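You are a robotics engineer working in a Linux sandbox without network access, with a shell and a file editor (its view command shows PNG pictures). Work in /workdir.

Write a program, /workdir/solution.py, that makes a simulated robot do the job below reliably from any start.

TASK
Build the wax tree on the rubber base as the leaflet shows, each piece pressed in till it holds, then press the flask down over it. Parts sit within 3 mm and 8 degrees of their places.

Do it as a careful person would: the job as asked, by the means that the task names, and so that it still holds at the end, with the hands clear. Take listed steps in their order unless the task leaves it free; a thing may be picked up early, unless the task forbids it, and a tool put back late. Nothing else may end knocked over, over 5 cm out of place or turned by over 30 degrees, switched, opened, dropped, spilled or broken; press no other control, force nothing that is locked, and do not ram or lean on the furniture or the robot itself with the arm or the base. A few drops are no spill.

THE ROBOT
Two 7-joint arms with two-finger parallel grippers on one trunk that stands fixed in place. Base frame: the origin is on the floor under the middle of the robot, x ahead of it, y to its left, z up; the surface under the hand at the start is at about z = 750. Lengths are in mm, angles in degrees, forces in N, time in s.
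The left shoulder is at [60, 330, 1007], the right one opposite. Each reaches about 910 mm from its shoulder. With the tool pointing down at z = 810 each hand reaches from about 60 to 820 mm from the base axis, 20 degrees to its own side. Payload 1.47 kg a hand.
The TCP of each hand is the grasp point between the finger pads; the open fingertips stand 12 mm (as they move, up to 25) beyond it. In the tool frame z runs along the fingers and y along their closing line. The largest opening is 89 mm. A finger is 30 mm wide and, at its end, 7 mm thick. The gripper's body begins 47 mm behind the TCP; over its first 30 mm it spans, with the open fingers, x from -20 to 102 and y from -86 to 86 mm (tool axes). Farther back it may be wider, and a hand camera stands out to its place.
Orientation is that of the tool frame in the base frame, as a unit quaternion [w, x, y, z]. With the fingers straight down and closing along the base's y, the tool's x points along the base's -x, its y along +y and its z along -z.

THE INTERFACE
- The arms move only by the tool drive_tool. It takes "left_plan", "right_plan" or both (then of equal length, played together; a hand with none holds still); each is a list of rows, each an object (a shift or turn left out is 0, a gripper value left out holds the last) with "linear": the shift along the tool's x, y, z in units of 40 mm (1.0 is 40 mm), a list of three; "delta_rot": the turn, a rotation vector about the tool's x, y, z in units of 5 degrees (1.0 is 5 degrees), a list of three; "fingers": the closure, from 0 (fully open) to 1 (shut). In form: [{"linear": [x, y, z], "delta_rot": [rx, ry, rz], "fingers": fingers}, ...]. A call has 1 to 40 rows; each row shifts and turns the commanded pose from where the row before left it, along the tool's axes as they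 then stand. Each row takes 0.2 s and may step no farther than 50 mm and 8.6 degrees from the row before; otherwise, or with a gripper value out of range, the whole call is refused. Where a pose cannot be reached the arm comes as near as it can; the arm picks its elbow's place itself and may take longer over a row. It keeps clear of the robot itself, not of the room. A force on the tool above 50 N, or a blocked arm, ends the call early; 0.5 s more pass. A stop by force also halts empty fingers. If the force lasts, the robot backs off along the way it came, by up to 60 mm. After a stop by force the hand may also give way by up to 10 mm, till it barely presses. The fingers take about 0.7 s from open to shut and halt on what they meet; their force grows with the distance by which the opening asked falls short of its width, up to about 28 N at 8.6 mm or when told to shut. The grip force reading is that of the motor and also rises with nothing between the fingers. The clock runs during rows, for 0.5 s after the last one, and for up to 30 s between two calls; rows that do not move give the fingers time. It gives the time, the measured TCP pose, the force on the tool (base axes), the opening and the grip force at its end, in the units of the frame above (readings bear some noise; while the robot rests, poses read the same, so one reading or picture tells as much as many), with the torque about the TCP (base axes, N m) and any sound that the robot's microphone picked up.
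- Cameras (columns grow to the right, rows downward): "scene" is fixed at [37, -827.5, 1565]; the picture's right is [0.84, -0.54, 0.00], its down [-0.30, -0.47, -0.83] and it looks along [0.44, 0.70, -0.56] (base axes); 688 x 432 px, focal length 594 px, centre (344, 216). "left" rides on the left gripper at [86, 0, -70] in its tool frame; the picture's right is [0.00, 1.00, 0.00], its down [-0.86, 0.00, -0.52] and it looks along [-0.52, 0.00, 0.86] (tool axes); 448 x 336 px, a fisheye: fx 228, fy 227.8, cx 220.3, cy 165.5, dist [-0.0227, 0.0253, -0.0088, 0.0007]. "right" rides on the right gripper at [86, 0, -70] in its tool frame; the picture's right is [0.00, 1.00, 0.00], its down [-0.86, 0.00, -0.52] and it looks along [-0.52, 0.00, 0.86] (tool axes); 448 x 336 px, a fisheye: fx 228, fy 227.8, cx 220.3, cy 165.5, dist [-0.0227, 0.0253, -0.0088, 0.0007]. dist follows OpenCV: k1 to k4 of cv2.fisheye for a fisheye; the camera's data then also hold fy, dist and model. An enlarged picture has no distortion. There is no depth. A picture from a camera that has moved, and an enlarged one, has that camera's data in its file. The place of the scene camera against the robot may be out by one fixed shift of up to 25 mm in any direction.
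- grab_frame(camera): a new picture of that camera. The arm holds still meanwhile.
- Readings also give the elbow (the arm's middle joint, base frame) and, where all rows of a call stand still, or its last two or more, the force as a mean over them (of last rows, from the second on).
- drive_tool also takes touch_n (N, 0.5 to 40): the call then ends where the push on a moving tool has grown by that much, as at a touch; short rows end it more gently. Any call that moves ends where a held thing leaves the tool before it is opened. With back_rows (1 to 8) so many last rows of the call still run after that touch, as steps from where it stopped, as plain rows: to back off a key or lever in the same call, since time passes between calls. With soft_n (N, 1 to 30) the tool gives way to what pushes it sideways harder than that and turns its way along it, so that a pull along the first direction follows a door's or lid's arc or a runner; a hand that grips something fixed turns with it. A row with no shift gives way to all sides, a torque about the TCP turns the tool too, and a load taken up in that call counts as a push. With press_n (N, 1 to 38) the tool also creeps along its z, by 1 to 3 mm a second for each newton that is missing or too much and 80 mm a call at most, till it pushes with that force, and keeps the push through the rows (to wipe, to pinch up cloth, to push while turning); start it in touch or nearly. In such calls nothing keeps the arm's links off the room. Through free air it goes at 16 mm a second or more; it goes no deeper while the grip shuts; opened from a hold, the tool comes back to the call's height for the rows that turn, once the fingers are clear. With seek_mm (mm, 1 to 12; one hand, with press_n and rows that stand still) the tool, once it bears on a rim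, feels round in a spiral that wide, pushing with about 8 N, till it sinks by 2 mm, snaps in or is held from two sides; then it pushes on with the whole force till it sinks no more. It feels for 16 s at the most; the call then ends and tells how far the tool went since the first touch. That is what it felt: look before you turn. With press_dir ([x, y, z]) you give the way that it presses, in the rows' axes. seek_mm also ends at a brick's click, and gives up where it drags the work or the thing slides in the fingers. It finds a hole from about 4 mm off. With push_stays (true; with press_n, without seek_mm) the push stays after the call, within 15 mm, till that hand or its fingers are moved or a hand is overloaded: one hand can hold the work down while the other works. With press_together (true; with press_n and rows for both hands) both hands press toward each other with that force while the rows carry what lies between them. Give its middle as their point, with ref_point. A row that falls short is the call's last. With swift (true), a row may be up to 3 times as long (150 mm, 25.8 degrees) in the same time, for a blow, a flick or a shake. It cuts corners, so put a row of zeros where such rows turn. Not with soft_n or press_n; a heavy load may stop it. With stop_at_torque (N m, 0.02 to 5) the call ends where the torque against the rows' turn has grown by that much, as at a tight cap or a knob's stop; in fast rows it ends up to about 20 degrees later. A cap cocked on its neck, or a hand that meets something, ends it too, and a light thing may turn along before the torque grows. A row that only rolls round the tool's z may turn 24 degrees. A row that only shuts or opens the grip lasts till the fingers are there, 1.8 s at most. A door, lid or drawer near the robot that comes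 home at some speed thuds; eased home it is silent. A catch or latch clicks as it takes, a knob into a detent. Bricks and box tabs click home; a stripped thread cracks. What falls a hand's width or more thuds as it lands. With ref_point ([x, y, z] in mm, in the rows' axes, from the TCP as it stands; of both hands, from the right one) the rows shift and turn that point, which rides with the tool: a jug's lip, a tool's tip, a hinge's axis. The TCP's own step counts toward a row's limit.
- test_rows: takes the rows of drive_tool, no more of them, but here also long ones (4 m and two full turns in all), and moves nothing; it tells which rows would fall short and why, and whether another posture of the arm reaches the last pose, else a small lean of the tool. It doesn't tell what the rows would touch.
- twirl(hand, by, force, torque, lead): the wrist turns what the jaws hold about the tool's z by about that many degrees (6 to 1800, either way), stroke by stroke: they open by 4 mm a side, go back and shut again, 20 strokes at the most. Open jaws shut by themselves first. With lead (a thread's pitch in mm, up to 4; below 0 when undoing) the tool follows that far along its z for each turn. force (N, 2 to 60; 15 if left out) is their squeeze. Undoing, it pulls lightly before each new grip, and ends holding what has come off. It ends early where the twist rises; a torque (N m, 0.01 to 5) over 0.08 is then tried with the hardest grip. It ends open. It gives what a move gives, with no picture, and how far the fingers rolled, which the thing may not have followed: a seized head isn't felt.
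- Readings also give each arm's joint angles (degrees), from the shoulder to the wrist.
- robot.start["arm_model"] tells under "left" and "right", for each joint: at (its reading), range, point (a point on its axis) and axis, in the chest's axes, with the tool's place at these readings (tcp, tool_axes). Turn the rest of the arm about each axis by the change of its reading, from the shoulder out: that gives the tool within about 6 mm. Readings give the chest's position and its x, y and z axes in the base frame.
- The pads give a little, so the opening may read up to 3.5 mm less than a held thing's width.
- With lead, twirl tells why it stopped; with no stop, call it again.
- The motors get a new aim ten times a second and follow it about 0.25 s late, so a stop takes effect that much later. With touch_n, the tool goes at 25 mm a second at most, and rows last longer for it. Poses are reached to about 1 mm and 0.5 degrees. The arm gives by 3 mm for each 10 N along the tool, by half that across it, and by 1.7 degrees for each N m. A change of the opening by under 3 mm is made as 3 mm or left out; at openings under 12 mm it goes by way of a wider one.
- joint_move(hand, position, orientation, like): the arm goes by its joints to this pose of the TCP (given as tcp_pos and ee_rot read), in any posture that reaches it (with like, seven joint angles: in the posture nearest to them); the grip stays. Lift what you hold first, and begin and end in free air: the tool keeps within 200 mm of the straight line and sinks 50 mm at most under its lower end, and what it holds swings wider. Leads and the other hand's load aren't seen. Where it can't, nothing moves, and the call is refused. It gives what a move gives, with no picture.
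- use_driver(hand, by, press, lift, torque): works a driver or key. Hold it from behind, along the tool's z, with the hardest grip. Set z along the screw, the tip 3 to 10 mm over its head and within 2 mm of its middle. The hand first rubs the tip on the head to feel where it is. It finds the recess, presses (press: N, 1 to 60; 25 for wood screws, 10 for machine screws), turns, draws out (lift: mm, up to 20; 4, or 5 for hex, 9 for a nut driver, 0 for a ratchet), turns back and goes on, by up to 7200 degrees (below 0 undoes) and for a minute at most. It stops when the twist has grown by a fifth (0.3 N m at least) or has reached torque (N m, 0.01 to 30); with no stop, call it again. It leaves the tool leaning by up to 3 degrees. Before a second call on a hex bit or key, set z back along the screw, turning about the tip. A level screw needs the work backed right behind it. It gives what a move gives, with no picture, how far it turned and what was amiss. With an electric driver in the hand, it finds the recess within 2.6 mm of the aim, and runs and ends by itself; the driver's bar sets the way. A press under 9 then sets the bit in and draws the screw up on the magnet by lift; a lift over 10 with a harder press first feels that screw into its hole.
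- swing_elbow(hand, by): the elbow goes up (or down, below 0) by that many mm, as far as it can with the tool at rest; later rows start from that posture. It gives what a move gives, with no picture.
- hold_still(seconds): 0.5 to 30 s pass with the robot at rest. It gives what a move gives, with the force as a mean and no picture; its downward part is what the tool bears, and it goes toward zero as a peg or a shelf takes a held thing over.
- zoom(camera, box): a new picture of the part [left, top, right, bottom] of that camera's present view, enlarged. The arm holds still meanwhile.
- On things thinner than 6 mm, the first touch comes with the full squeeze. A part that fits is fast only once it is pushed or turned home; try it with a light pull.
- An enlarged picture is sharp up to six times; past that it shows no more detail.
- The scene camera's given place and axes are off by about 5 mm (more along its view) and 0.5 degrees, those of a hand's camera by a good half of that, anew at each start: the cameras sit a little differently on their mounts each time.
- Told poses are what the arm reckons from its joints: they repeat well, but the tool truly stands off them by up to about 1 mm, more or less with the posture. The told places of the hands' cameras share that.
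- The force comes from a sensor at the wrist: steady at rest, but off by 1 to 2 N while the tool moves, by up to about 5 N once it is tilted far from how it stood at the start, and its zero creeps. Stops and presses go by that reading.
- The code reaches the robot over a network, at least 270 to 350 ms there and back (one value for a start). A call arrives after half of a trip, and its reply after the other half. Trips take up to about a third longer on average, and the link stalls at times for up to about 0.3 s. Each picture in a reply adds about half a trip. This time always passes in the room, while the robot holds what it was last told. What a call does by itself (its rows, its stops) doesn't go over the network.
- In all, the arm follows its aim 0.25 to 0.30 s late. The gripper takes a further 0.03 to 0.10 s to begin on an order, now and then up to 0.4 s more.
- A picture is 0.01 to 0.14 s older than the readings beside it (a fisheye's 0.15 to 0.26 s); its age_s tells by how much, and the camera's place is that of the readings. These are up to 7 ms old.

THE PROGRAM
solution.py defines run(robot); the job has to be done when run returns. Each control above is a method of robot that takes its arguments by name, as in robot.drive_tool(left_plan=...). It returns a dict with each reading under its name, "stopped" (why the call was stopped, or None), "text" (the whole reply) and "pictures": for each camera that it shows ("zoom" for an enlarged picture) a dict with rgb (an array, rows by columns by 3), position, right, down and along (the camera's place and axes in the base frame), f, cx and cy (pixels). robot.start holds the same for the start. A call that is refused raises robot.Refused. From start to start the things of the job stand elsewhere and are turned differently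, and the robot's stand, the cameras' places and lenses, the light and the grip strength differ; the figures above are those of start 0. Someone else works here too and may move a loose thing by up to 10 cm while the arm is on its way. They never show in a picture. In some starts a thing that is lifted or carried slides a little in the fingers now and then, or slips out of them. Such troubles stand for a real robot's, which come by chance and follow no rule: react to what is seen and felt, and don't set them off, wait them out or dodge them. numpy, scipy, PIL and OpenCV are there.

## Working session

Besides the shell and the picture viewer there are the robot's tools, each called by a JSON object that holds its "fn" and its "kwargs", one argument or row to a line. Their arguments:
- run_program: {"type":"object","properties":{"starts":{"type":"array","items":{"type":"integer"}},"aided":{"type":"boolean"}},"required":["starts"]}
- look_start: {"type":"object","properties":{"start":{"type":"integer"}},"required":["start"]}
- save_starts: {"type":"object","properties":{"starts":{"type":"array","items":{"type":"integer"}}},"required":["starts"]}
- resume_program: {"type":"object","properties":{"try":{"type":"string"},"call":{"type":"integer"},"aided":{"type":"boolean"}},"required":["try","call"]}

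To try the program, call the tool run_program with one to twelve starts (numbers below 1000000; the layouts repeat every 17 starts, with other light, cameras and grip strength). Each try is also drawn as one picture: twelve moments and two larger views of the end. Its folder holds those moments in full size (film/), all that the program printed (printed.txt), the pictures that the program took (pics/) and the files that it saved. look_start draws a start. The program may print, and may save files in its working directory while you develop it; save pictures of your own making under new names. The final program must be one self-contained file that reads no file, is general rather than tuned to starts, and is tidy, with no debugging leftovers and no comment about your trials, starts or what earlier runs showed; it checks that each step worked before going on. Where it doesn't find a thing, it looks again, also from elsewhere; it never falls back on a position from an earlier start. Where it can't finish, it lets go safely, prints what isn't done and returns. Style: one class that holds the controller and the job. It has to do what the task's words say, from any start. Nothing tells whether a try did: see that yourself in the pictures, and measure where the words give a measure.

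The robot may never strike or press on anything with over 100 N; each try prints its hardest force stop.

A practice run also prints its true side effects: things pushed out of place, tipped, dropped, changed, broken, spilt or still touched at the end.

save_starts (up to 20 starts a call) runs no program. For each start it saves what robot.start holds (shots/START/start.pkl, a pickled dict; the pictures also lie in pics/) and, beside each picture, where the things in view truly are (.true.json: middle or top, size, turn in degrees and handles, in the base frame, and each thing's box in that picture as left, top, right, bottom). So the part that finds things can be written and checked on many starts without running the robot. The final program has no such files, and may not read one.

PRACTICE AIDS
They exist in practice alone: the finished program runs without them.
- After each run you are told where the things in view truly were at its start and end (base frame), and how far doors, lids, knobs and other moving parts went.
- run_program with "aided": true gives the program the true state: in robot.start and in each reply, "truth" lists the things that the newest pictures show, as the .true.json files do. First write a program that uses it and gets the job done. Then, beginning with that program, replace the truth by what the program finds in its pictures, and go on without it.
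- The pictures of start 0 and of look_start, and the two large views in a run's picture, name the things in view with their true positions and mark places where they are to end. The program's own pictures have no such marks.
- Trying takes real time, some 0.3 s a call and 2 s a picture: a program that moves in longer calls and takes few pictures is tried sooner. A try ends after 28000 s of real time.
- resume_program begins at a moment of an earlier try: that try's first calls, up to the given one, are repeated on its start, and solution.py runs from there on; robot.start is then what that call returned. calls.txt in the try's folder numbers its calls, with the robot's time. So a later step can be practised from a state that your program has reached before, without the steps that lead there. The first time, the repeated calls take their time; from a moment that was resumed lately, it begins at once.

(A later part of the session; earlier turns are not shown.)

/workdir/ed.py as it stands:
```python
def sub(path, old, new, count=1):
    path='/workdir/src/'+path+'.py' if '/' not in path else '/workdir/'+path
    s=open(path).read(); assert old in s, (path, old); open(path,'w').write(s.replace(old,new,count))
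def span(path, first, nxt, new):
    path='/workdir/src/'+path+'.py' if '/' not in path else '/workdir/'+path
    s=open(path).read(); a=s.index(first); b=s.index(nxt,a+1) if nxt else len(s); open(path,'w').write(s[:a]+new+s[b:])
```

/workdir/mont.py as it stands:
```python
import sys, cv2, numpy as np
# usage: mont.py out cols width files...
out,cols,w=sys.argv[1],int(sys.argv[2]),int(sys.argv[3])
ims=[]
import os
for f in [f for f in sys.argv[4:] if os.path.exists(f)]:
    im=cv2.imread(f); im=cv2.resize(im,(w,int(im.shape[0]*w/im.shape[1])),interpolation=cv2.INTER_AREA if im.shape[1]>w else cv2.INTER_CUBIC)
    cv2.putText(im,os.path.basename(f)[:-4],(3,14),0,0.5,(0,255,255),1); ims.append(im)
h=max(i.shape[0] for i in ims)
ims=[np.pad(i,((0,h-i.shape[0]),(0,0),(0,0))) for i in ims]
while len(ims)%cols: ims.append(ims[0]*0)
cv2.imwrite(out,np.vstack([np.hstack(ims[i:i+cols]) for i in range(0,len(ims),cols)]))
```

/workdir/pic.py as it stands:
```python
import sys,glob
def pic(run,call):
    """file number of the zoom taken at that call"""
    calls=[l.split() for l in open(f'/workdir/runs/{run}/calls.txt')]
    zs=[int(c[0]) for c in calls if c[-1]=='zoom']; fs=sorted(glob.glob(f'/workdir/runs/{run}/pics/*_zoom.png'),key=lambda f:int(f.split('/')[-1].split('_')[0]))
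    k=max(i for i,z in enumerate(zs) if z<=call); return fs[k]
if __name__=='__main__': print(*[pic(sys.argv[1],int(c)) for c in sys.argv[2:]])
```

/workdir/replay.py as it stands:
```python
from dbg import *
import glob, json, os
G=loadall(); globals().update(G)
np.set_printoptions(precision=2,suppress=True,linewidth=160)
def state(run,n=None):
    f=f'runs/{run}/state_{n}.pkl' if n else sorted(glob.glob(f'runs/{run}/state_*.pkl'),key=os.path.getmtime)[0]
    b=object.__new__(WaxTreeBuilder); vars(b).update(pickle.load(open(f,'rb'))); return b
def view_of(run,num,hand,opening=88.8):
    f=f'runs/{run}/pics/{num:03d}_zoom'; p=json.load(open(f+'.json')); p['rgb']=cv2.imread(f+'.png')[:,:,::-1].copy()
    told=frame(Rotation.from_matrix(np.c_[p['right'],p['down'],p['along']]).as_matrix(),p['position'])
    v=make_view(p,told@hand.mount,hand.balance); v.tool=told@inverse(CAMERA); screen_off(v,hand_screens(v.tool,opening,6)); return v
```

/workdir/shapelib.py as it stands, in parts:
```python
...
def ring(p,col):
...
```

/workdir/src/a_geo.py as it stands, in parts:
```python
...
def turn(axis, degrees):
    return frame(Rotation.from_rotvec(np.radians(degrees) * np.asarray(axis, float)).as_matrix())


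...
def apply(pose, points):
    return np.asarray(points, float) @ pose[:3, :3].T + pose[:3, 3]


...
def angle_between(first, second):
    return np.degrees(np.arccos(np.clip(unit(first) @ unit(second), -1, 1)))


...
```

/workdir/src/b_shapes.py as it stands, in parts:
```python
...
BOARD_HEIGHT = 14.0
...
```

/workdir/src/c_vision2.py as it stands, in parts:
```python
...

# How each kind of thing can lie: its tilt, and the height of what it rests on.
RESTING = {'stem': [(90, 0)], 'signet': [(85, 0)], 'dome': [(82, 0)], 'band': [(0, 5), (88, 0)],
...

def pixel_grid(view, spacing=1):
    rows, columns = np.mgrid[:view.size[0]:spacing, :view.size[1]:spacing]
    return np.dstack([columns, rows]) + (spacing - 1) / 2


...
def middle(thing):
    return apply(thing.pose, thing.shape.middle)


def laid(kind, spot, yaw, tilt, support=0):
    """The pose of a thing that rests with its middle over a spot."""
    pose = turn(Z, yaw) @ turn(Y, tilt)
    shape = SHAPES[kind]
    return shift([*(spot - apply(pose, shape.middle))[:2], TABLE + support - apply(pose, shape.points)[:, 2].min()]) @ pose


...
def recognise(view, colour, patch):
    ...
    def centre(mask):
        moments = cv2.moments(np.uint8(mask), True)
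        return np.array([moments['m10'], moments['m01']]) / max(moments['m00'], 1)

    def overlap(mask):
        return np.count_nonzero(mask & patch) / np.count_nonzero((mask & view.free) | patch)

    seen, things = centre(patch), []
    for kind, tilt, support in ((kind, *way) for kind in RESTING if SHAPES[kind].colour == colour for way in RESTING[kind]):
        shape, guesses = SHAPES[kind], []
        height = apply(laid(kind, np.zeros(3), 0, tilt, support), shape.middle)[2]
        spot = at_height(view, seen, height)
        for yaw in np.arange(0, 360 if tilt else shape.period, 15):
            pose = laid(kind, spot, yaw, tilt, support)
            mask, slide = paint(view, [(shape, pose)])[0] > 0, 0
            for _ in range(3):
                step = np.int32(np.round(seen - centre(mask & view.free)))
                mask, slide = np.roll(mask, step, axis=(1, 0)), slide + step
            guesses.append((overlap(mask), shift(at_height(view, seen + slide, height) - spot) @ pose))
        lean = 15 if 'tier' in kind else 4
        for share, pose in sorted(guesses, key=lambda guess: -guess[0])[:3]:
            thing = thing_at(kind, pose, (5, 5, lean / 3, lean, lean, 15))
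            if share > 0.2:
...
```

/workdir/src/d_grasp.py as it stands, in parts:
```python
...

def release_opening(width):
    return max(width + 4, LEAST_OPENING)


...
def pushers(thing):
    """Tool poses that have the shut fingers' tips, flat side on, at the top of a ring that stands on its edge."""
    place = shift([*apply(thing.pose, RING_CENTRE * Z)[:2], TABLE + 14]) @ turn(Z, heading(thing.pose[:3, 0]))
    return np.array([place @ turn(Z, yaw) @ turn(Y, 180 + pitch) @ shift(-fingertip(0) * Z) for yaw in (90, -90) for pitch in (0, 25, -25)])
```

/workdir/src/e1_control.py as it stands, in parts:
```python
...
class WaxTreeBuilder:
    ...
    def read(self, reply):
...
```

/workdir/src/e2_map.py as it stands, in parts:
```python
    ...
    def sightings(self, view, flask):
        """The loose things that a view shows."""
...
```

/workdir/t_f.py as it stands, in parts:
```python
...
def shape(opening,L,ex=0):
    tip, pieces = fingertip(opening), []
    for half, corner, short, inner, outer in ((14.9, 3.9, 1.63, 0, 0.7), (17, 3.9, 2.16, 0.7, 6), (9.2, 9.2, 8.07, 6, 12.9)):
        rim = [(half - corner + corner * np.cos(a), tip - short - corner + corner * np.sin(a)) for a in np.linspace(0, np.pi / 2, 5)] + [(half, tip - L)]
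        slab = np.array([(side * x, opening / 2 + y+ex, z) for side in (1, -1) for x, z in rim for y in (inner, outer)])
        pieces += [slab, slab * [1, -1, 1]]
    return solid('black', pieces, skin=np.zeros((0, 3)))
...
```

View /workdir/v/m.jpg

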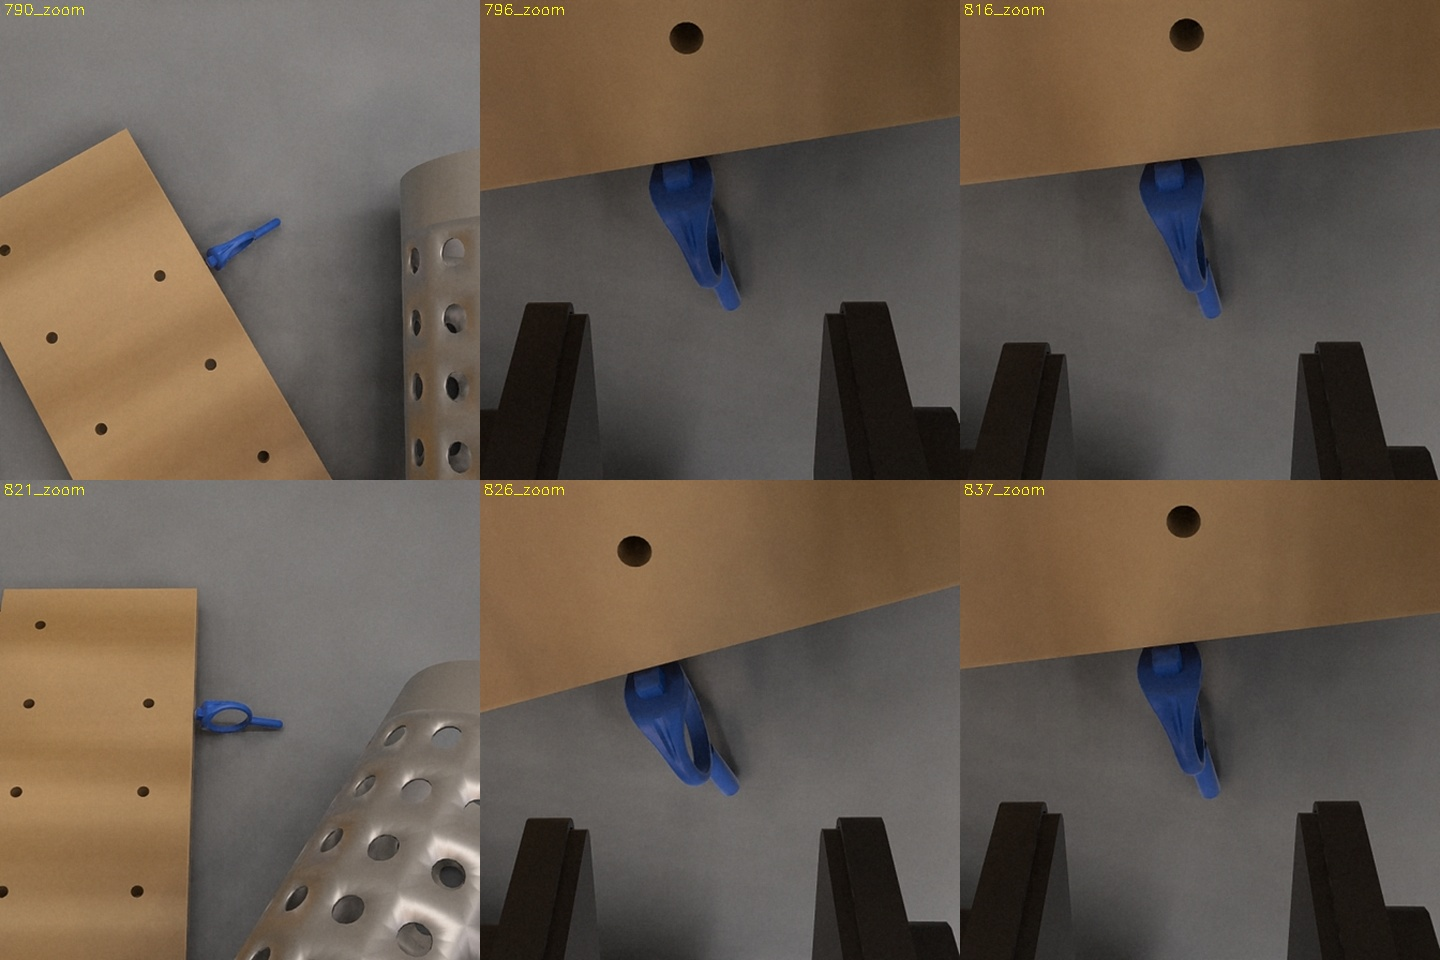

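```bash
cd /workdir; cat > /tmp/e.py <<'E'
from ed import *
span('c_vision2',"# How each kind of thing can lie","def pixel_grid",'''# How each kind of thing can lie: its tilt, the height of what it rests on, and its roll.
RESTING = {'stem': [(90, 0, 0)], 'signet': [(85, 0, 0), (68, 0, 90)], 'dome': [(82, 0, 0), (68, 0, 90)],
           'band': [(0, 5, 0), (88, 0, 0), (68, 0, 90)],
           'red tier': [(0, 0, 0), (0, BOARD_HEIGHT, 0), (-110, 0, 0)],
           'yellow tier': [(0, 0, 0), (0, BOARD_HEIGHT, 0), (-114, 0, 0)]}


''')
sub('c_vision2','''def laid(kind, spot, yaw, tilt, support=0):
    """The pose of a thing that rests with its middle over a spot."""
    pose = turn(Z, yaw) @ turn(Y, tilt)
''','''def laid(kind, spot, yaw, tilt, support=0, roll=0):
    """The pose of a thing that rests with its middle over a spot."""
    pose = turn(Z, yaw) @ turn(Y, tilt) @ turn(Z, roll)
''')
sub('c_vision2',"for kind, tilt, support in ((kind, *way) for","for kind, way in ((kind, way) for")
sub('c_vision2',"laid(kind, np.zeros(3), 0, tilt, support)","laid(kind, np.zeros(3), 0, *way)")
sub('c_vision2',"360 if tilt else shape.period","360 if way[0] else shape.period")
sub('c_vision2',"laid(kind, spot, yaw, tilt, support)\n","laid(kind, spot, yaw, *way)\n")
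sub('d_grasp','''def release_opening''','''def on_edge(ring):
    return abs(ring.pose[2, 0]) < 0.5


def release_opening''')
sub('d_grasp',"TABLE + 14]) @","TABLE + 16]) @")
E
PYTHONPATH=.:$PYTHONPATH python3 /tmp/e.py; cat > t_edge.py <<'E'
from replay import *
from pic import pic
import re,sys
from multiprocessing import Pool
def one(run):
    out=[]
    for l in open(f'runs/{run}/log.txt'):
        m=re.match(r'\[(\d+) \d+\] locate  (signet|dome|band) \[(.*?)\] tilt (\d+) s(\S+) m(\S+) ',l)
        if not m or float(m[5])==0 or float(m[5])==0: continue
        call=int(m[1]); ns=[int(f.split('_')[-1][:-4]) for f in glob.glob(f'runs/{run}/state_*.pkl')]
        b=state(run,max(n for n in ns if n<=call)); spot=np.array(m[3].split(),float)
        num=int(pic(run,call).split('/')[-1].split('_')[0]); v=view_of(run,num,b.hands[0 if spot[1]>-80 else 1])
        s=[t for t in b.sightings(v,False) if t.kind==m[2] and np.linalg.norm((middle(t)-spot)[:2])<20]
        if not s: out.append('%s %d none'%(run,call)); continue
        t=s[0]; tilt=angle_between(t.pose[:3,2],Z)
        if abs(tilt-int(m[4]))>6 or float(m[5])<0.5 or on_edge(t) and tilt>10: out.append('%s %d %s was %s s%s now tilt %.0f nz %.2f s%.2f m%.2f'%(run,call,m[2],m[4],m[5],tilt,t.pose[2,0],t.score,t.match))
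        else: out.append('.')
    return out
if __name__=='__main__':
    with Pool(2) as P:
        for r in P.imap(one,sys.argv[1:]): print(r.count('.'),'same'); [print(x) for x in r if x!='.']
E
time python3 t_edge.py 029_start2{4,5,6,7,8,9}
```

```text
17 same
12 same
12 same
029_start26 699 signet was 85 s0.22 now tilt 67 nz 0.03 s0.91 m0.99
029_start26 711 signet was 85 s0.22 now tilt 68 nz -0.01 s0.94 m1.00
029_start26 721 signet was 85 s0.21 now tilt 68 nz -0.02 s0.91 m1.00
029_start26 731 signet was 85 s0.19 now tilt 68 nz 0.00 s0.94 m1.00
029_start26 741 signet was 85 s0.20 now tilt 68 nz -0.01 s0.91 m0.99
029_start26 751 signet was 85 s0.21 now tilt 68 nz -0.00 s0.91 m1.00
029_start26 761 signet was 85 s0.36 now tilt 69 nz -0.01 s0.94 m1.00
029_start26 771 signet was 85 s0.20 now tilt 68 nz -0.01 s0.90 m0.99
11 same
029_start27 851 signet was 85 s0.21 now tilt 68 nz -0.02 s0.92 m1.00
029_start27 861 signet was 85 s0.17 now tilt 66 nz -0.00 s0.80 m0.95
11 same
11 same
real	0m17.017s
user	0m29.895s
sys	0m0.304s
```

```bash
cd /workdir; grep -n "part 9" runs/029_start27/log.txt | head -8; awk -F'[][ ]' '$2>=395 && $2<=520' runs/029_start27/log.txt | grep -v "lift True\|pick True\|=== " | cut -c1-200 | head -90
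```

```text
251:[490 941] === part 9 signet
272:[535 1023] === part 9 signet
297:[573 1106] === part 9 signet
312:[592 1146] === part 9 signet
333:[642 1240] === part 9 signet
359:[679 1327] === part 9 signet
405:[765 1501] === part 9 signet
444:[846 1676] === part 9 signet
[399 770] locate  band [742.7 -13.3 771.9] tilt 1 s0.86 m0.93 (6s)
[399 770] route  band seat 7 rough_grasps left room 2.5 2.0 ease 22 z[ 0.2  0.1 -1. ] take[ 29  61   0  54 -10  51  43] put[ 27  46   0  72 -15  54  69] (4s)
[404 784]   fit sight_thing | m0.87 n173 s138 -1.4 -0.6 -1.8 -2.8 0.7 -1.6
[406 787]   fit sight_thing | m0.89 n183 s152 -0.4 0.2 -0.8 0.0 0.8 -0.3
[410 793]   fit examine | m0.63 n186 s82 -0.0 0.1 0.2 -0.3 1.2 -0.2
[413 798]   fit tree_stays | m0.83 n557 s413 -1.0 0.7 -0.0 0.0 0.0 -0.1
[416 813]   watch None watching eye [  -1.4 -288.2  119.7] (3s)
[418 813]   fit sight_up | m0.81 n1405 s1000 0.9 -0.2 -0.1 0.0 -0.1 0.4 | m0.80 n106 s74 -0.5 -0.1 0.4 2.4 -1.5 -0.3
[421 816]   fit sight_up | m0.73 n1456 s872 0.0 0.0 -0.0 0.0 -0.1 0.1 | m0.83 n166 s126 0.1 0.1 0.2 2.8 2.6 0.4
[424 820]   fit sight_up | m0.66 n1512 s796 0.1 0.1 0.1 0.0 -0.1 -0.0 | m0.80 n187 s136 -0.1 0.0 0.2 0.6 0.4 1.1
[426 826]   lower False l [694.3  57.5 839.9] o20.4 F[-0.1  0.2  0.2] tip[-23.1 -15.3  46.8] (2s)
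[428 826]   fit sight_up | m0.71 n1533 s876 -0.2 -0.7 0.2 0.0 -0.2 -0.1 | m0.81 n172 s124 -0.3 0.3 0.4 -0.7 -0.3 -0.6
[428 826]   sits True l [694.8  57.9 840. ] o20.4 F[-0.1  0.2  0.2] tip[-22.3 -15.4  46.4] (0s)
[428 826]  insert True l [694.8  57.9 840. ] o20.4 F[-0.1  0.2  0.2] (27s)
[431 831]  fit sight_thing | m0.79 n870 s597 -0.7 0.2 -0.2 0.1 -0.1 -0.7 | m0.97 n113 s108 -0.7 -0.2 0.1 -1.2 -1.6 -2.5
[431 831] move True l [686.8  56.1 868.5] o24.4 F[-0.2 -0.3 -0.2] (39s)
[431 831] locate  band [704.   61.3 811.2] tilt 0 s0.00 m0.97 (0s)
[431 831] route  band home 7 grasps left room 3.5 4.3 ease 6 z[ 0.  0. -1.] take[ 23  59   0  47   0  73 -35] put[ 23  58   0  49   0  72 -48] (0s)
[439 848]   fit sight_thing | m0.79 n966 s666 0.2 0.1 0.1 -0.1 -0.1 -0.3 | m0.81 n115 s82 -1.3 -0.1 0.1 -0.9 1.0 1.7
[441 855]   fit sight_thing | m0.69 n583 s316 -0.1 -0.1 0.1 -0.0 0.0 0.2 | m0.62 n120 s51 -0.3 0.0 0.2 -0.0 -1.0 -5.3
[444 860]  twist True l [706.3  53.5 840.6] o5.9 F[ 0.  -0.6  0. ] (1s)
[445 863]    heard: snap 16 [('heard', 'snap')]
[445 863]   push True l [708.1  50.9 837.3] o5.9 F[-5.6 -0.2 16.5] tip[-20.9 -18.8  41.6] 16 N (2s)
[445 863]  press True l [708.1  50.9 837.3] o5.9 F[-5.6 -0.2 16.5] (2s)
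[448 867]  fit sight_thing | m0.72 n630 s363 0.6 0.3 0.1 -0.0 0.0 2.7 | m0.59 n102 s39 0.9 -0.3 -0.1 2.2 1.7 2.5
[448 867] move True l [706.5  53.7 852.6] o12.9 F[-0.3 -0.2 -0.2] (17s)
[453 876] locate  yellow tier [743.6 351.2 781.6] tilt 20 s0.84 m0.89 (4s)
[453 876] route  yellow tier home 8 grasps left room 4.8 6.0 ease 25 z[ 0.2  0.1 -1. ] take[-3 45 -1 79 16 46 29] put[ 23  43   0  72 -12  54  51] (1s)
[458 884]   fit sight_thing | m0.84 n427 s324 -0.2 -1.4 -0.4 -2.6 0.7 -0.2
[460 887]   fit sight_thing | m0.78 n392 s262 0.1 0.1 0.4 -0.3 0.0 -0.0
[464 894]   fit examine | m0.62 n278 s118 -0.5 -0.1 0.4 0.1 -0.8 -0.4
[467 898]   fit tree_stays | m0.78 n658 s444 -0.4 0.3 0.0 0.0 0.0 0.4
[470 912]   watch None watching eye [  -0.6 -287.8  120.8] (4s)
[472 912]   fit sight_up | m0.85 n991 s763 0.4 -0.6 0.1 0.0 -0.0 -0.4 | m0.93 n449 s402 -1.0 -0.1 0.9 0.1 0.5 -0.4
[475 915]   fit sight_up | m0.81 n1211 s926 0.2 -0.3 0.1 0.0 -0.1 -0.1 | m0.91 n629 s551 -0.2 0.1 -0.0 -0.0 0.5 0.0
[478 918]   fit sight_up | m0.79 n1312 s980 -0.3 0.2 0.1 0.0 -0.1 0.0 | m0.90 n691 s589 -0.1 0.0 0.0 -0.1 0.0 -0.0
[481 921]   fit sight_up | m0.79 n1298 s974 -0.0 0.1 0.0 0.0 -0.1 0.0 | m0.90 n684 s580 0.0 -0.0 -0.1 0.1 0.1 0.0
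[483 929]   lower False l [715.   81.  880.8] o12.9 F[-0.2 -0.4 -0.2] tip[-1.  -0.  83.8] (2s)
[485 929]   fit sight_up | m0.65 n1433 s878 -0.3 -0.3 0.1 0.0 -0.0 -0.2 | m0.84 n708 s550 -0.0 0.0 0.1 -0.1 -0.1 0.0
[485 929]   sits True l [715.3  81.2 880.8] o12.9 F[-0.2 -0.4 -0.2] tip[-0.5  0.1 83.6] (0s)
[485 929]  insert True l [715.3  81.2 880.8] o12.9 F[-0.2 -0.4 -0.2] (27s)
[486 934]   push True l [717.7  80.5 879.9] o12.9 F[-3.1  0.8 16.4] tip[ 2.2 -1.7 82.8] 16 N (2s)
[487 936]    heard: snap 24 [('heard', 'snap')]
[487 936]   push True l [719.4  80.6 878.7] o13.3 F[-3.5  1.9 24.1] tip[ 4.3 -2.4 81.6] 24 N (2s)
[487 936]  press True l [719.4  80.6 878.7] o13.3 F[-3.5  1.9 24.1] (4s)
[490 941]  fit sight_thing | m0.81 n472 s338 -1.4 0.9 0.1 0.0 -0.0 1.9 | m0.82 n201 s146 -0.8 0.6 -0.2 -1.0 0.8 3.3
[490 941] move True l [708.4  79.1 883.6] o16.6 F[-0.3 -0.4 -0.2] (42s)
[498 955] locate  signet [595.3 188.3 754. ] tilt 83 s0.86 m1.00 (6s)
[498 955] route  signet seat 9 grasps left room 3.5 1.1 ease 23 z[ 0.1 -1.  -0.1] take[ 49  37 -38 107  31  45 124] put[  -1   59    0   71   88   79 -129] (3s)
[503 966]   fit sight_thing | m0.99 n284 s278 0.6 -1.1 -1.0 -1.3 -1.7 0.2
[505 970]   fit sight_thing | m1.00 n273 s273 0.4 -0.3 -0.9 -0.1 -0.1 -0.1
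[507 974]    touch row 7 
[507 974]   lower True l [591.5 191.9 774.8] o27.4 F[-0.3 -0.3  0.2] (1s)
[510 978]   fit examine | m0.75 n255 s160 -0.6 0.0 1.0 0.2 -0.1 0.2
[517 1002]   watch None watching eye [-111.4 -193.2   93.5] (3s)
[519 1002]   fit sight_up | m0.76 n1051 s684 -0.1 -0.8 0.0 -0.0 -0.0 -0.1 | m0.70 n288 s207 -0.9 0.1 0.9 -0.7 -1.4 0.4
```

```bash
cd /workdir; awk -F'[][ ]' '$2>=530 && $2<=600' runs/029_start27/log.txt | grep -v "lift True\|pick True\|=== " | cut -c1-200; awk '$1>=543 && $1<=592' runs/029_start27/log2.txt | grep -v zoom | cut -c1-150
```

```text
[530 1018]   lower False l [739.9 116.3 867.6] o20.0 F[-0.3 -0.2 -0.3] tip[27.   1.1 91.4] (2s)
[532 1018]   fit sight_up | m0.60 n1674 s723 0.1 -0.1 -0.0 -0.0 -0.1 0.3 | m0.79 n359 s282 -0.0 -0.1 0.1 0.8 0.6 -0.4
[532 1018]   sits True l [740.2 116.2 867.8] o20.0 F[-0.3 -0.2 -0.3] tip[27.2  0.5 91.6] (0s)
[532 1018]  insert True l [740.2 116.2 867.8] o20.0 F[-0.3 -0.2 -0.3] (32s)
[535 1023]  fit sight_thing | m0.77 n561 s370 0.2 -0.1 0.0 0.0 -0.0 -0.0 | m0.98 n169 s164 -0.1 -0.2 0.0 2.2 0.6 -3.1
[535 1023] move True l [734.9 145.8 870.2] o24.1 F[-0.3 -0.3 -0.3] (45s)
[535 1023] locate  signet [743.7  93.8 859.3] tilt 0 s0.00 m0.98 (0s)
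[535 1023] route  signet home 9 grasps left room 2.5 1.7 ease 17 z[ 0.1 -0.2 -1. ] take[  -3   52   43   66  -46   63 -131] put[ 15  48   0  60  12  61 124] (0s)
[544 1041]   fit sight_thing | m0.71 n855 s480 -0.9 0.4 -0.0 -0.0 -0.0 -0.6 | m0.94 n118 s108 -0.9 0.3 -0.1 -0.2 0.8 -0.3
[546 1044]   fit sight_thing | m0.71 n841 s474 0.3 0.3 -0.1 -0.0 0.0 0.0 | m0.98 n118 s115 -0.1 0.4 -0.1 -0.2 0.8 0.3
[548 1048]  twist False l [738.4  93.4 893.1] o9.2 F[-0.3 -0.4 -0.2] (0s)
[552 1059]   fit tree_stays | m0.83 n790 s583 -0.7 -0.6 -0.2 0.0 0.0 0.8
[555 1073]   watch None watching eye [-143.6 -249.8  120.4] (3s)
[557 1073]   fit sight_up | m0.73 n1791 s1078 0.6 0.3 -0.3 -0.0 0.0 -0.4 | m0.31 n219 s81 0.4 0.1 -1.7 -0.1 -3.3 0.1
[557 1073]   GRIP True m0.31 [-0.1  2.2 -1.1 -2.4 -2.6  1. ]
[560 1081]   fit sight_up | m0.70 n1956 s1089 -0.2 0.0 -0.3 -0.1 0.0 -0.2 | m0.67 n276 s195 0.1 0.0 0.3 -0.3 0.2 0.1
[563 1084]   fit sight_up | m0.69 n2026 s1070 -0.1 -0.2 -0.2 -0.1 0.1 -0.0 | m0.69 n299 s209 -0.2 -0.0 -0.1 -0.3 0.3 0.1
[565 1092]   lower False l [742.4  95.  892.9] o9.2 F[-0.2  0.3  2.4] tip[26.5 -1.3 91.5] (2s)
[567 1092]   fit sight_up | m0.57 n2494 s956 0.4 -0.0 -0.2 0.1 0.3 -0.2 | m0.74 n252 s189 0.1 -0.0 0.2 -0.2 -0.1 0.1
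[567 1092]   sits True l [742.9  95.2 893. ] o9.2 F[-0.2  0.3  2.4] tip[26.5 -0.6 91.5] (0s)
[567 1092]  insert True l [742.9  95.2 893. ] o9.2 F[-0.2  0.3  2.4] (33s)
[568 1096]   push True l [745.2  94.9 889.8] o9.2 F[ 0.6  0.8 16. ] tip[29.3 -2.5 88.4] 16 N (3s)
[569 1099]   push True l [747.2  94.2 888.8] o9.2 F[ 1.6  1.2 23.6] tip[31.2 -4.3 87.4] 24 N (2s)
[570 1102]   push True l [749.8  94.1 887.4] o9.2 F[ 1.6  1.5 34. ] tip[33.9 -5.8 86.1] 34 N (2s)
[570 1102]  press !! False l [749.8  94.1 887.4] o9.2 F[ 1.6  1.5 34. ] (7s)
[573 1106]  fit sight_thing | m0.68 n836 s432 -0.5 0.9 -0.3 -0.0 0.0 -3.5 | m0.79 n115 s79 -0.2 0.4 -0.3 -1.7 2.4 1.7
[573 1106] move !! False l [740.6 101.6 881.8] o13.7 F[-0.2 -0.2 -0.4] (56s)
[573 1106] recover None l [740.6 101.6 881.8] o13.7 F[-0.2 -0.2 -0.4] (0s)
[573 1106] locate  signet [743.4  93.2 859. ] tilt 0 s0.00 m0.79 (0s)
[573 1106] route  signet home 9 grasps left room 1.3 1.7 ease 19 z[ 0.1 -0.2 -1. ] take[ 15  48   0  61  12  60 -53] put[ 14  49   0  58  13  63 -59] (0s)
[581 1124]   fit sight_thing | m0.81 n975 s692 0.5 -0.1 -0.1 -0.0 -0.0 -0.9 | m0.85 n116 s90 -0.7 0.8 0.1 -0.4 -1.8 -0.4
[583 1127]   fit sight_thing | m0.78 n781 s528 0.1 0.1 -0.1 0.0 0.0 -0.3 | m0.93 n108 s96 -0.3 0.2 0.1 -1.5 -2.5 -2.7
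[586 1132]  twist True l [742.6  96.6 892.5] o9.2 F[-0.3 -0.2 -0.2] (1s)
[587 1135]   push True l [746.6  97.2 890.4] o9.2 F[ 0.6  1.  15.8] tip[31.9 -0.7 88.6] 16 N (2s)
[588 1138]   push True l [749.9  97.5 888.7] o9.2 F[ 2.2  1.3 23.3] tip[35.9 -1.8 86.9] 24 N (2s)
[589 1141]    !! stopped drive_tool stopped in row 10 (left hand): the arm was blocked (hand on something outside); the commanded pose is now the measured one
[589 1141]   push !! False l [751.2  97.  872.3] o8.9 F[-2.6 -0.5  5.1] tip[37.1 -3.  70.6] 34 N (3s)
[589 1141]  press !! False l [751.2  97.  872.3] o8.9 F[-2.6 -0.5  5.1] (7s)
[592 1146]  fit sight_thing | m0.17 n827 s-204 -0.1 0.1 -0.0 0.0 0.0 0.5 | m0.38 n63 s4 0.5 -0.8 -0.1 2.7 2.2 1.5
[592 1146] move !! False l [748.  106.1 898.1] o14.1 F[-0.4 -0.3 -0.2] (21s)
[592 1146] recover None l [748.  106.1 898.1] o14.1 F[-0.4 -0.3 -0.2] (0s)
[598 1156] locate  signet [ 510.9 -160.5  753.7] tilt 84 s0.90 m1.00 (4s)
[598 1156] route  signet seat 14 grasps left room 1.0 5.2 ease 23 z[ 0.1 -1.  -0.1] take[46 53  0 68  0 57 54] put[  -1   53    0   75   86   82 -104] (2s)
543 drive_tool l [727.1, 92.3, 935.8] o15.2 F[-0.3, -0.5, -0.3] M[0.06, -0.06, 0.02] 
545 drive_tool l [733.3, 92.4, 908.2] o15.2 F[-0.3, -0.4, -0.1] M[0.04, -0.06, 0.01] 
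547 drive_tool l [738.4, 93.4, 893.2] o15.2 F[-0.4, -0.4, -0.3] M[0.03, -0.08, 0.01] 
548 drive_tool l [738.4, 93.4, 893.1] o9.2 F[-0.3, -0.4, -0.2] M[0.03, -0.05, 0.01] 
549 drive_tool l [738.3, 93.6, 918.5] o9.2 F[-0.4, -0.4, -0.4] M[0.04, -0.07, 0.01] 
550 drive_tool l [644.7, 130.8, 1016.6] o9.2 F[-0.3, -0.5, -0.3] M[0.05, -0.06, 0.02] 
551 joint_move l [628.1, 128.7, 1017.1] o9.2 F[-0.4, -0.4, -0.6] M[0.02, -0.06, 0.02] 
553 drive_tool l [740.0, 97.3, 920.1] o9.2 F[-0.3, -0.4, -0.2] M[0.03, -0.04, 0.02] 
554 joint_move r [654.7, -58.8, 992.7] o88.4 F[-0.3, -0.8, 1.8] M[-0.1, 0.04, 0.03] 
555 drive_tool r [654.7, -60.1, 967.0] o88.4 F[-0.1, -0.6, 2.2] M[-0.17, 0.07, 0.04] 
558 drive_tool l [742.0, 95.7, 906.3] o9.2 F[-0.2, -0.3, -0.3] M[0.02, -0.02, 0.01] 
561 drive_tool l [742.1, 96.0, 902.3] o9.2 F[-0.3, -0.2, -0.2] M[0.01, -0.05, 0.01] 
564 drive_tool l [742.4, 96.1, 902.5] o9.2 F[-0.4, -0.2, -0.2] M[0.0, -0.05, 0.01] 
565 drive_tool l [742.4, 95.0, 892.9] o9.2 F[-0.2, 0.3, 2.4] M[0.0, -0.02, 0.01] 
568 drive_tool l [745.2, 94.9, 889.8] o9.2 F[0.6, 0.8, 16.0] M[-0.03, -0.02, 0.0] 16
569 drive_tool l [747.2, 94.2, 888.8] o9.2 F[1.6, 1.2, 23.6] M[-0.06, -0.01, -0.01] 24
570 drive_tool l [749.8, 94.1, 887.4] o9.2 F[1.6, 1.5, 34.0] M[-0.13, 0.21, -0.01] 34
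571 drive_tool l [749.5, 92.9, 890.8] o13.7 F[-0.3, -0.4, -0.4] M[0.02, -0.04, 0.01] 
572 drive_tool l [740.3, 101.5, 882.1] o13.7 F[-0.2, -0.2, -0.4] M[0.01, -0.05, 0.01] 
574 drive_tool r [654.8, -60.2, 992.7] o88.4 F[-0.4, -1.1, 2.4] M[-0.13, 0.05, 0.04] 
575 joint_move r [329.7, -370.5, 1025.1] o88.4 F[0.0, -0.7, 2.2] M[0.11, 0.0, 0.01] 
576 drive_tool r [330.4, -369.1, 1025.4] o88.4 F[0.0, -0.5, 2.1] M[0.09, 0.0, 0.02] 
577 drive_tool l [612.2, 134.5, 994.0] o13.7 F[-0.4, -0.2, 0.1] M[0.01, -0.05, 0.01] 
578 joint_move l [631.1, 134.6, 993.4] o13.7 F[-0.2, -0.2, -0.3] M[0.01, -0.04, 0.01] 
579 drive_tool l [631.1, 134.7, 993.6] o13.7 F[-0.2, -0.2, -0.3] M[0.01, -0.04, 0.01] 
580 drive_tool l [735.8, 107.9, 936.1] o13.7 F[-0.1, -0.1, -0.3] M[0.0, -0.03, 0.0] 
582 drive_tool l [739.6, 100.0, 907.8] o13.7 F[-0.2, -0.2, -0.3] M[0.0, -0.04, 0.01] 
584 drive_tool l [742.4, 96.4, 892.8] o13.7 F[-0.3, 0.0, -0.1] M[-0.03, -0.04, 0.01] 
585 drive_tool l [742.4, 96.6, 892.5] o9.2 F[-0.1, -0.2, -0.3] M[0.0, -0.02, 0.01] 
586 drive_tool l [742.6, 96.6, 892.5] o9.2 F[-0.3, -0.2, -0.2] M[0.0, -0.04, 0.01] 
587 drive_tool l [746.6, 97.2, 890.4] o9.2 F[0.6, 1.0, 15.8] M[0.02, -0.08, 0.01] 16
588 drive_tool l [749.9, 97.5, 888.7] o9.2 F[2.2, 1.3, 23.3] M[0.02, -0.14, 0.01] 24
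589 drive_tool l [751.2, 97.0, 872.3] o8.9 F[-2.6, -0.5, 5.1] M[0.03, 0.04, 0.0] 34
590 drive_tool l [750.5, 97.0, 874.4] o14.4 F[-1.1, -0.7, -0.3] M[0.0, -0.04, 0.01] 
591 drive_tool l [747.7, 106.1, 898.0] o14.1 F[-0.4, -0.3, -0.2] M[0.0, -0.05, 0.01] 
```

```bash
cd /workdir; cat pushes.py; cat sh.sh; cat st.py
```

```text
import re,sys,glob,numpy as np
np.set_printoptions(precision=1,suppress=True,linewidth=200)
def vec(s): return np.array([float(x) for x in re.findall(r'-?\d+\.?\d*',s)])
for run in sys.argv[1:]:
    L2={}
    for l in open(f'runs/{run}/log2.txt'):
        m=re.match(r'(\d+) \S+ [lr] \[(.*?)\] o(\S+) F\[(.*?)\] M\[(.*?)\] ?(\d*)',l)
        if m: L2[int(m[1])]=(vec(m[2]),vec(m[4]),vec(m[5]),m[6])
    part=None; snaps=set()
    lines=open(f'runs/{run}/log.txt').read().split('\n')
    for l in lines:
        if 'heard: snap' in l: snaps.add(int(l[1:].split()[0]))
    for l in lines:
        if '=== part' in l: part=l.split('part')[1]
        if ' route ' in l and ' z[' in l: z=l[l.find(' z['):l.find('] take')+1]
        if ' push ' in l:
            n=int(l[1:].split()[0]); k=n
            while L2.get(k,(0,0,0,''))[3] or k not in L2: k-=1
            if n not in snaps or k!=n-1 or '-a' in sys.argv[0]: print(run[-2:],n,part,z,L2[n][3],'SNAP' if n in snaps else '    ','at',L2[k][0],'d',L2[n][0]-L2[k][0],'F',L2[n][1]-L2[k][1],'M',(L2[n][2]-L2[k][2])*100)
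#!/bin/bash
# ./sh.sh RUN cols width call... -> v/m.jpg
cd /workdir; r=$1; c=$2; w=$3; shift 3; f=""; for n in "$@"; do f="$f $(printf runs/$r/o%04d.jpg $n)"; done; python3 mont.py v/m.jpg $c $w $f
import pickle,sys,glob,re,numpy as np
from dbg import *
G=loadall(); globals().update(G)
run=sys.argv[1]
for n in sys.argv[2:]:
    s=pickle.load(open(f'runs/{run}/state_{n}.pkl','rb'))
    print(n,'wall',s['wall'],'front %.0f'%s['front'],'tree',None if s['tree'] is None else (s['tree'].pose[:2,3].round(1),round(heading(s['tree'].pose[:3,0]),1)),'; '.join('%s %s t%.0f s%.2f'%(t.kind,np.int32(middle(t)),angle_between(t.pose[:3,2],Z),t.score) for t in s['things']))
```

```bash
cd /workdir; cat > pushes2.py <<'E'
from replay import *
import re,sys
np.set_printoptions(precision=1,suppress=True,linewidth=200)
def vec(s): return np.array([float(x) for x in re.findall(r'-?\d+\.?\d*',s)])
rows=[]
for run in sys.argv[2:]:
    L2={}
    for l in open(f'runs/{run}/log2.txt'):
        m=re.match(r'(\d+) \S+ [lr] \[(.*?)\] o(\S+) F\[(.*?)\] M\[(.*?)\] ?(\d*)',l)
        if m: L2[int(m[1])]=(vec(m[2]),vec(m[4]),vec(m[5]),m[6])
    lines=open(f'runs/{run}/log.txt').read().split('\n'); snaps={int(l[1:].split()[0]) for l in lines if 'heard: snap' in l}
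    for l in lines:
        if '=== part' in l: part=l.split('part')[1].split(); sn=int(l[1:].split()[0])
        if ' push ' in l and 'tip[' in l and part[1] in sys.argv[1]:
            n=int(l[1:].split()[0]); k=n
            while L2.get(k,(0,0,0,''))[3] or k not in L2: k-=1
            b=state(run,sn); T=b.tree.pose; tip=apply(T,vec(l[l.find('tip['):l.rfind(']')]))+4*Z
            p,F,M,_=L2[n]; F=F-L2[k][1]*[1,1,0]; M=M-L2[k][2]; Mt=M+np.cross(p-tip,F)/1000
            R=T[:3,:3]
            rows.append((int(part[0]),'%s %d %s %sN %s x%.0f d%s F%s Mtip%s'%(run[1:3]+'/'+run[-2:],n,part[0],L2[n][3],'SNAP' if n in snaps else '----',p[0],(p-L2[k][0])@R,F@R,(Mt@R*100)[:2])))
for r in sorted(rows,key=lambda r:r[0]): print(r[1])
E
python3 pushes2.py signet,dome 029_start2{4,5,6,7,8,9} $(cd runs; ls -d 028*)
```

```text
29/24 532 9 16N SNAP x632 d[ 4.5 -0.6 -4.2] F[ 0.9  0.4 15.1] Mtip[-4.4  4.9]
29/25 507 9 16N SNAP x704 d[ 2.8 -0.7 -2.9] F[ 1.3  0.5 16. ] Mtip[ 5. 15.]
29/26 470 9 16N SNAP x630 d[ 5.  -0.9 -3.7] F[ 1.1  0.7 15.8] Mtip[-1.8  2.2]
29/27 568 9 16N ---- x745 d[ 2.5 -1.2 -3.1] F[ 0.9  0.1 16. ] Mtip[2.  6.4]
29/27 569 9 24N ---- x747 d[ 4.1 -2.6 -4.1] F[ 2.   0.1 23.6] Mtip[ 3.2 14.7]
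29/27 570 9 34N ---- x750 d[ 6.5 -3.7 -5.5] F[ 2.2  0.4 34. ] Mtip[ 9.3 40.3]
29/27 587 9 16N ---- x747 d[ 4.  -0.7 -2.1] F[ 1.2  0.8 15.8] Mtip[2.7 2.4]
29/27 588 9 24N ---- x750 d[ 7.2 -1.5 -3.8] F[ 2.8  0.6 23.3] Mtip[5.5 6.7]
29/27 589 9 34N ---- x751 d[  8.3  -2.4 -20.2] F[-2.3  0.5  5.1] Mtip[ 5.5 -3.6]
29/28 486 9 16N SNAP x601 d[ 3.5 -0.3 -3.3] F[ 0.9  0.6 15.6] Mtip[-7.4  4.2]
29/29 454 9 16N SNAP x660 d[ 3.3 -0.5 -2.9] F[ 1.2  0.2 15.5] Mtip[7.4 8.4]
28/19 458 9 16N SNAP x779 d[ 4.5 -1.  -3.5] F[ 1.   0.8 15.7] Mtip[6.7 5.3]
28/20 672 9 16N SNAP x690 d[ 4.2 -0.7 -3. ] F[ 0.6  0.  15.6] Mtip[-1.   9.4]
28/22 483 9 16N SNAP x723 d[ 3.4 -0.5 -2.8] F[ 1.5  0.2 15.5] Mtip[ 6.6 14.6]
28/23 691 9 16N SNAP x622 d[ 4.8 -1.  -3.6] F[ 1.3  0.7 15.6] Mtip[-2.6  5.1]
29/24 589 10 16N SNAP x614 d[ 4.2  1.1 -3.2] F[-0.5  2.5 15.8] Mtip[-1.7  5.1]
29/25 574 10 16N SNAP x686 d[ 3.7  0.3 -3.1] F[-0.8  2.8 15.6] Mtip[-2.6 -6.8]
29/26 533 10 16N SNAP x610 d[ 3.5  0.5 -2.6] F[-0.3  2.2 15.6] Mtip[-11.6   2.5]
29/28 554 10 16N SNAP x581 d[ 3.9  0.9 -3. ] F[-0.6  2.6 15.7] Mtip[-8.6 -1.9]
29/29 515 10 16N SNAP x641 d[ 4.6  0.2 -3.2] F[-0.7  3.3 16.7] Mtip[-8.6 -3.5]
28/19 515 10 16N SNAP x751 d[ 3.1  0.1 -3.1] F[ 0.   2.9 15.5] Mtip[-11.2   2.5]
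28/20 738 10 16N SNAP x684 d[ 3.9  1.9 -3.3] F[-0.5  2.2 16.3] Mtip[-5.7 -1.5]
28/22 535 10 16N SNAP x703 d[ 3.8  1.  -2.8] F[ 0.1  2.3 16.3] Mtip[-6.7 10.8]
28/23 749 10 16N SNAP x603 d[ 3.6  0.6 -2.4] F[-0.7  3.2 15.8] Mtip[-6.7 -1.3]
29/24 715 11 16N SNAP x612 d[ 3.2 -2.7 -2.9] F[-0.3 -1.9 16. ] Mtip[6.4 2.3]
29/25 648 11 16N SNAP x687 d[ 3.1 -3.4 -3.6] F[-0.4 -1.6 16.2] Mtip[ 6.9 -4.1]
29/26 581 11 16N SNAP x611 d[ 4.1 -3.4 -3.4] F[-0.4 -1.5 16.5] Mtip[6.3 1.3]
29/28 620 11 16N SNAP x579 d[ 3.2 -2.1 -2.7] F[-0.2 -1.7 15.2] Mtip[8.9 3.7]
29/29 563 11 16N SNAP x639 d[ 3.7 -3.3 -3.5] F[-0.4 -1.8 16.3] Mtip[12.7 -1.2]
28/19 567 11 16N SNAP x779 d[ 2.1 -2.7 -3.4] F[ 0.5 -1.8 16.1] Mtip[11.1 11.8]
28/20 811 11 16N SNAP x662 d[ 4.5 -1.8 -3.5] F[-0.5 -2.3 16.1] Mtip[ 6.4 -0.5]
28/22 596 11 16N SNAP x705 d[ 3.2 -2.8 -3.2] F[-0.2 -1.5 15.8] Mtip[ 6.1 -1.8]
28/23 797 11 16N SNAP x602 d[ 3.6 -3.3 -3.3] F[-0.2 -1.3 16. ] Mtip[2.7 8.3]
29/24 781 12 16N SNAP x583 d[ 2.6  0.5 -2.2] F[-3.   1.6 15.6] Mtip[-2.4 -8.1]
29/25 740 12 16N SNAP x655 d[ 2.5  0.1 -2.1] F[-2.8  1.7 15.2] Mtip[-4.3 -8.8]
29/26 657 12 16N SNAP x579 d[ 2.7 -0.9 -1.8] F[-3.3  2.4 16.5] Mtip[ -1.9 -12. ]
29/28 670 12 16N SNAP x551 d[ 2.4  0.7 -2.1] F[-2.7  1.9 16. ] Mtip[ 5.4 -1.7]
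29/29 611 12 16N SNAP x609 d[ 2.5 -0.1 -2. ] F[-2.8  1.9 15. ] Mtip[-10.4 -10.9]
28/19 617 12 16N SNAP x729 d[ 1.4 -2.1 -1.8] F[-3.2  2.9 15.7] Mtip[-10.7 -12.5]
28/20 863 12 16N SNAP x650 d[ 2.7  2.1 -2.4] F[-3.1  1.3 15.9] Mtip[-7.  -5.2]
28/22 643 12 16N SNAP x673 d[ 3.4  0.1 -2.2] F[-2.9  1.9 16. ] Mtip[-0.  -5.7]
28/23 857 12 16N SNAP x572 d[ 2.5 -0.5 -2.3] F[-3.5  2.1 16.2] Mtip[ -5.6 -12.7]
29/24 858 13 16N SNAP x582 d[ 3.1 -3.  -2.5] F[-3.1 -1.3 16. ] Mtip[10.2 -4.2]
29/25 803 13 16N SNAP x656 d[ 2.4 -2.7 -2.1] F[-3.5 -1.  16. ] Mtip[  3.6 -12.7]
29/28 723 13 16N SNAP x548 d[ 2.6 -2.2 -2.1] F[-3.3 -1.  15.6] Mtip[ 5.4 -2.3]
29/29 662 13 16N SNAP x607 d[ 2.2 -3.3 -2.3] F[-3.8 -1.  15.9] Mtip[ 6.5 -9.8]
28/19 669 13 16N SNAP x750 d[ 1.5 -4.3 -2.6] F[-3.1 -0.7 15.7] Mtip[  3.4 -12. ]
28/20 927 13 16N SNAP x635 d[ 3.2 -1.2 -2.1] F[-2.9 -1.6 16.2] Mtip[ 2.5 -4. ]
28/22 701 13 16N SNAP x675 d[ 2.5 -3.  -2.2] F[-3.1 -1.2 16.1] Mtip[11.  -6.3]
28/23 915 13 16N SNAP x572 d[ 2.7 -3.1 -2.3] F[-2.9 -1.  15.3] Mtip[10.6 -6.9]
29/24 918 14 16N SNAP x605 d[ 3.6 -1.  -1.9] F[-0.6  0.8 16. ] Mtip[-2.1 -0.7]
29/25 851 14 16N SNAP x679 d[ 2.7 -1.7 -1.8] F[ 0.2  0.4 15.8] Mtip[ 5.7 13.6]
29/28 780 14 16N SNAP x572 d[ 3.  -0.8 -1.8] F[-1.4  0.2 15.9] Mtip[4.3 0.2]
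29/29 710 14 16N SNAP x631 d[ 3.2 -1.7 -1.8] F[-0.5  0.3 15.6] Mtip[4.9 3. ]
28/19 717 14 16N SNAP x756 d[ 2.4 -2.2 -1.7] F[-0.4  0.8 16.5] Mtip[1.4 5.2]
28/22 751 14 16N SNAP x696 d[ 2.4 -0.7 -1.9] F[-1.   0.6 15.7] Mtip[-1.4 -9.6]
28/23 963 14 16N SNAP x594 d[ 3.3 -1.6 -1.8] F[-1.4  1.1 15.4] Mtip[-11.4 -10.9]
```

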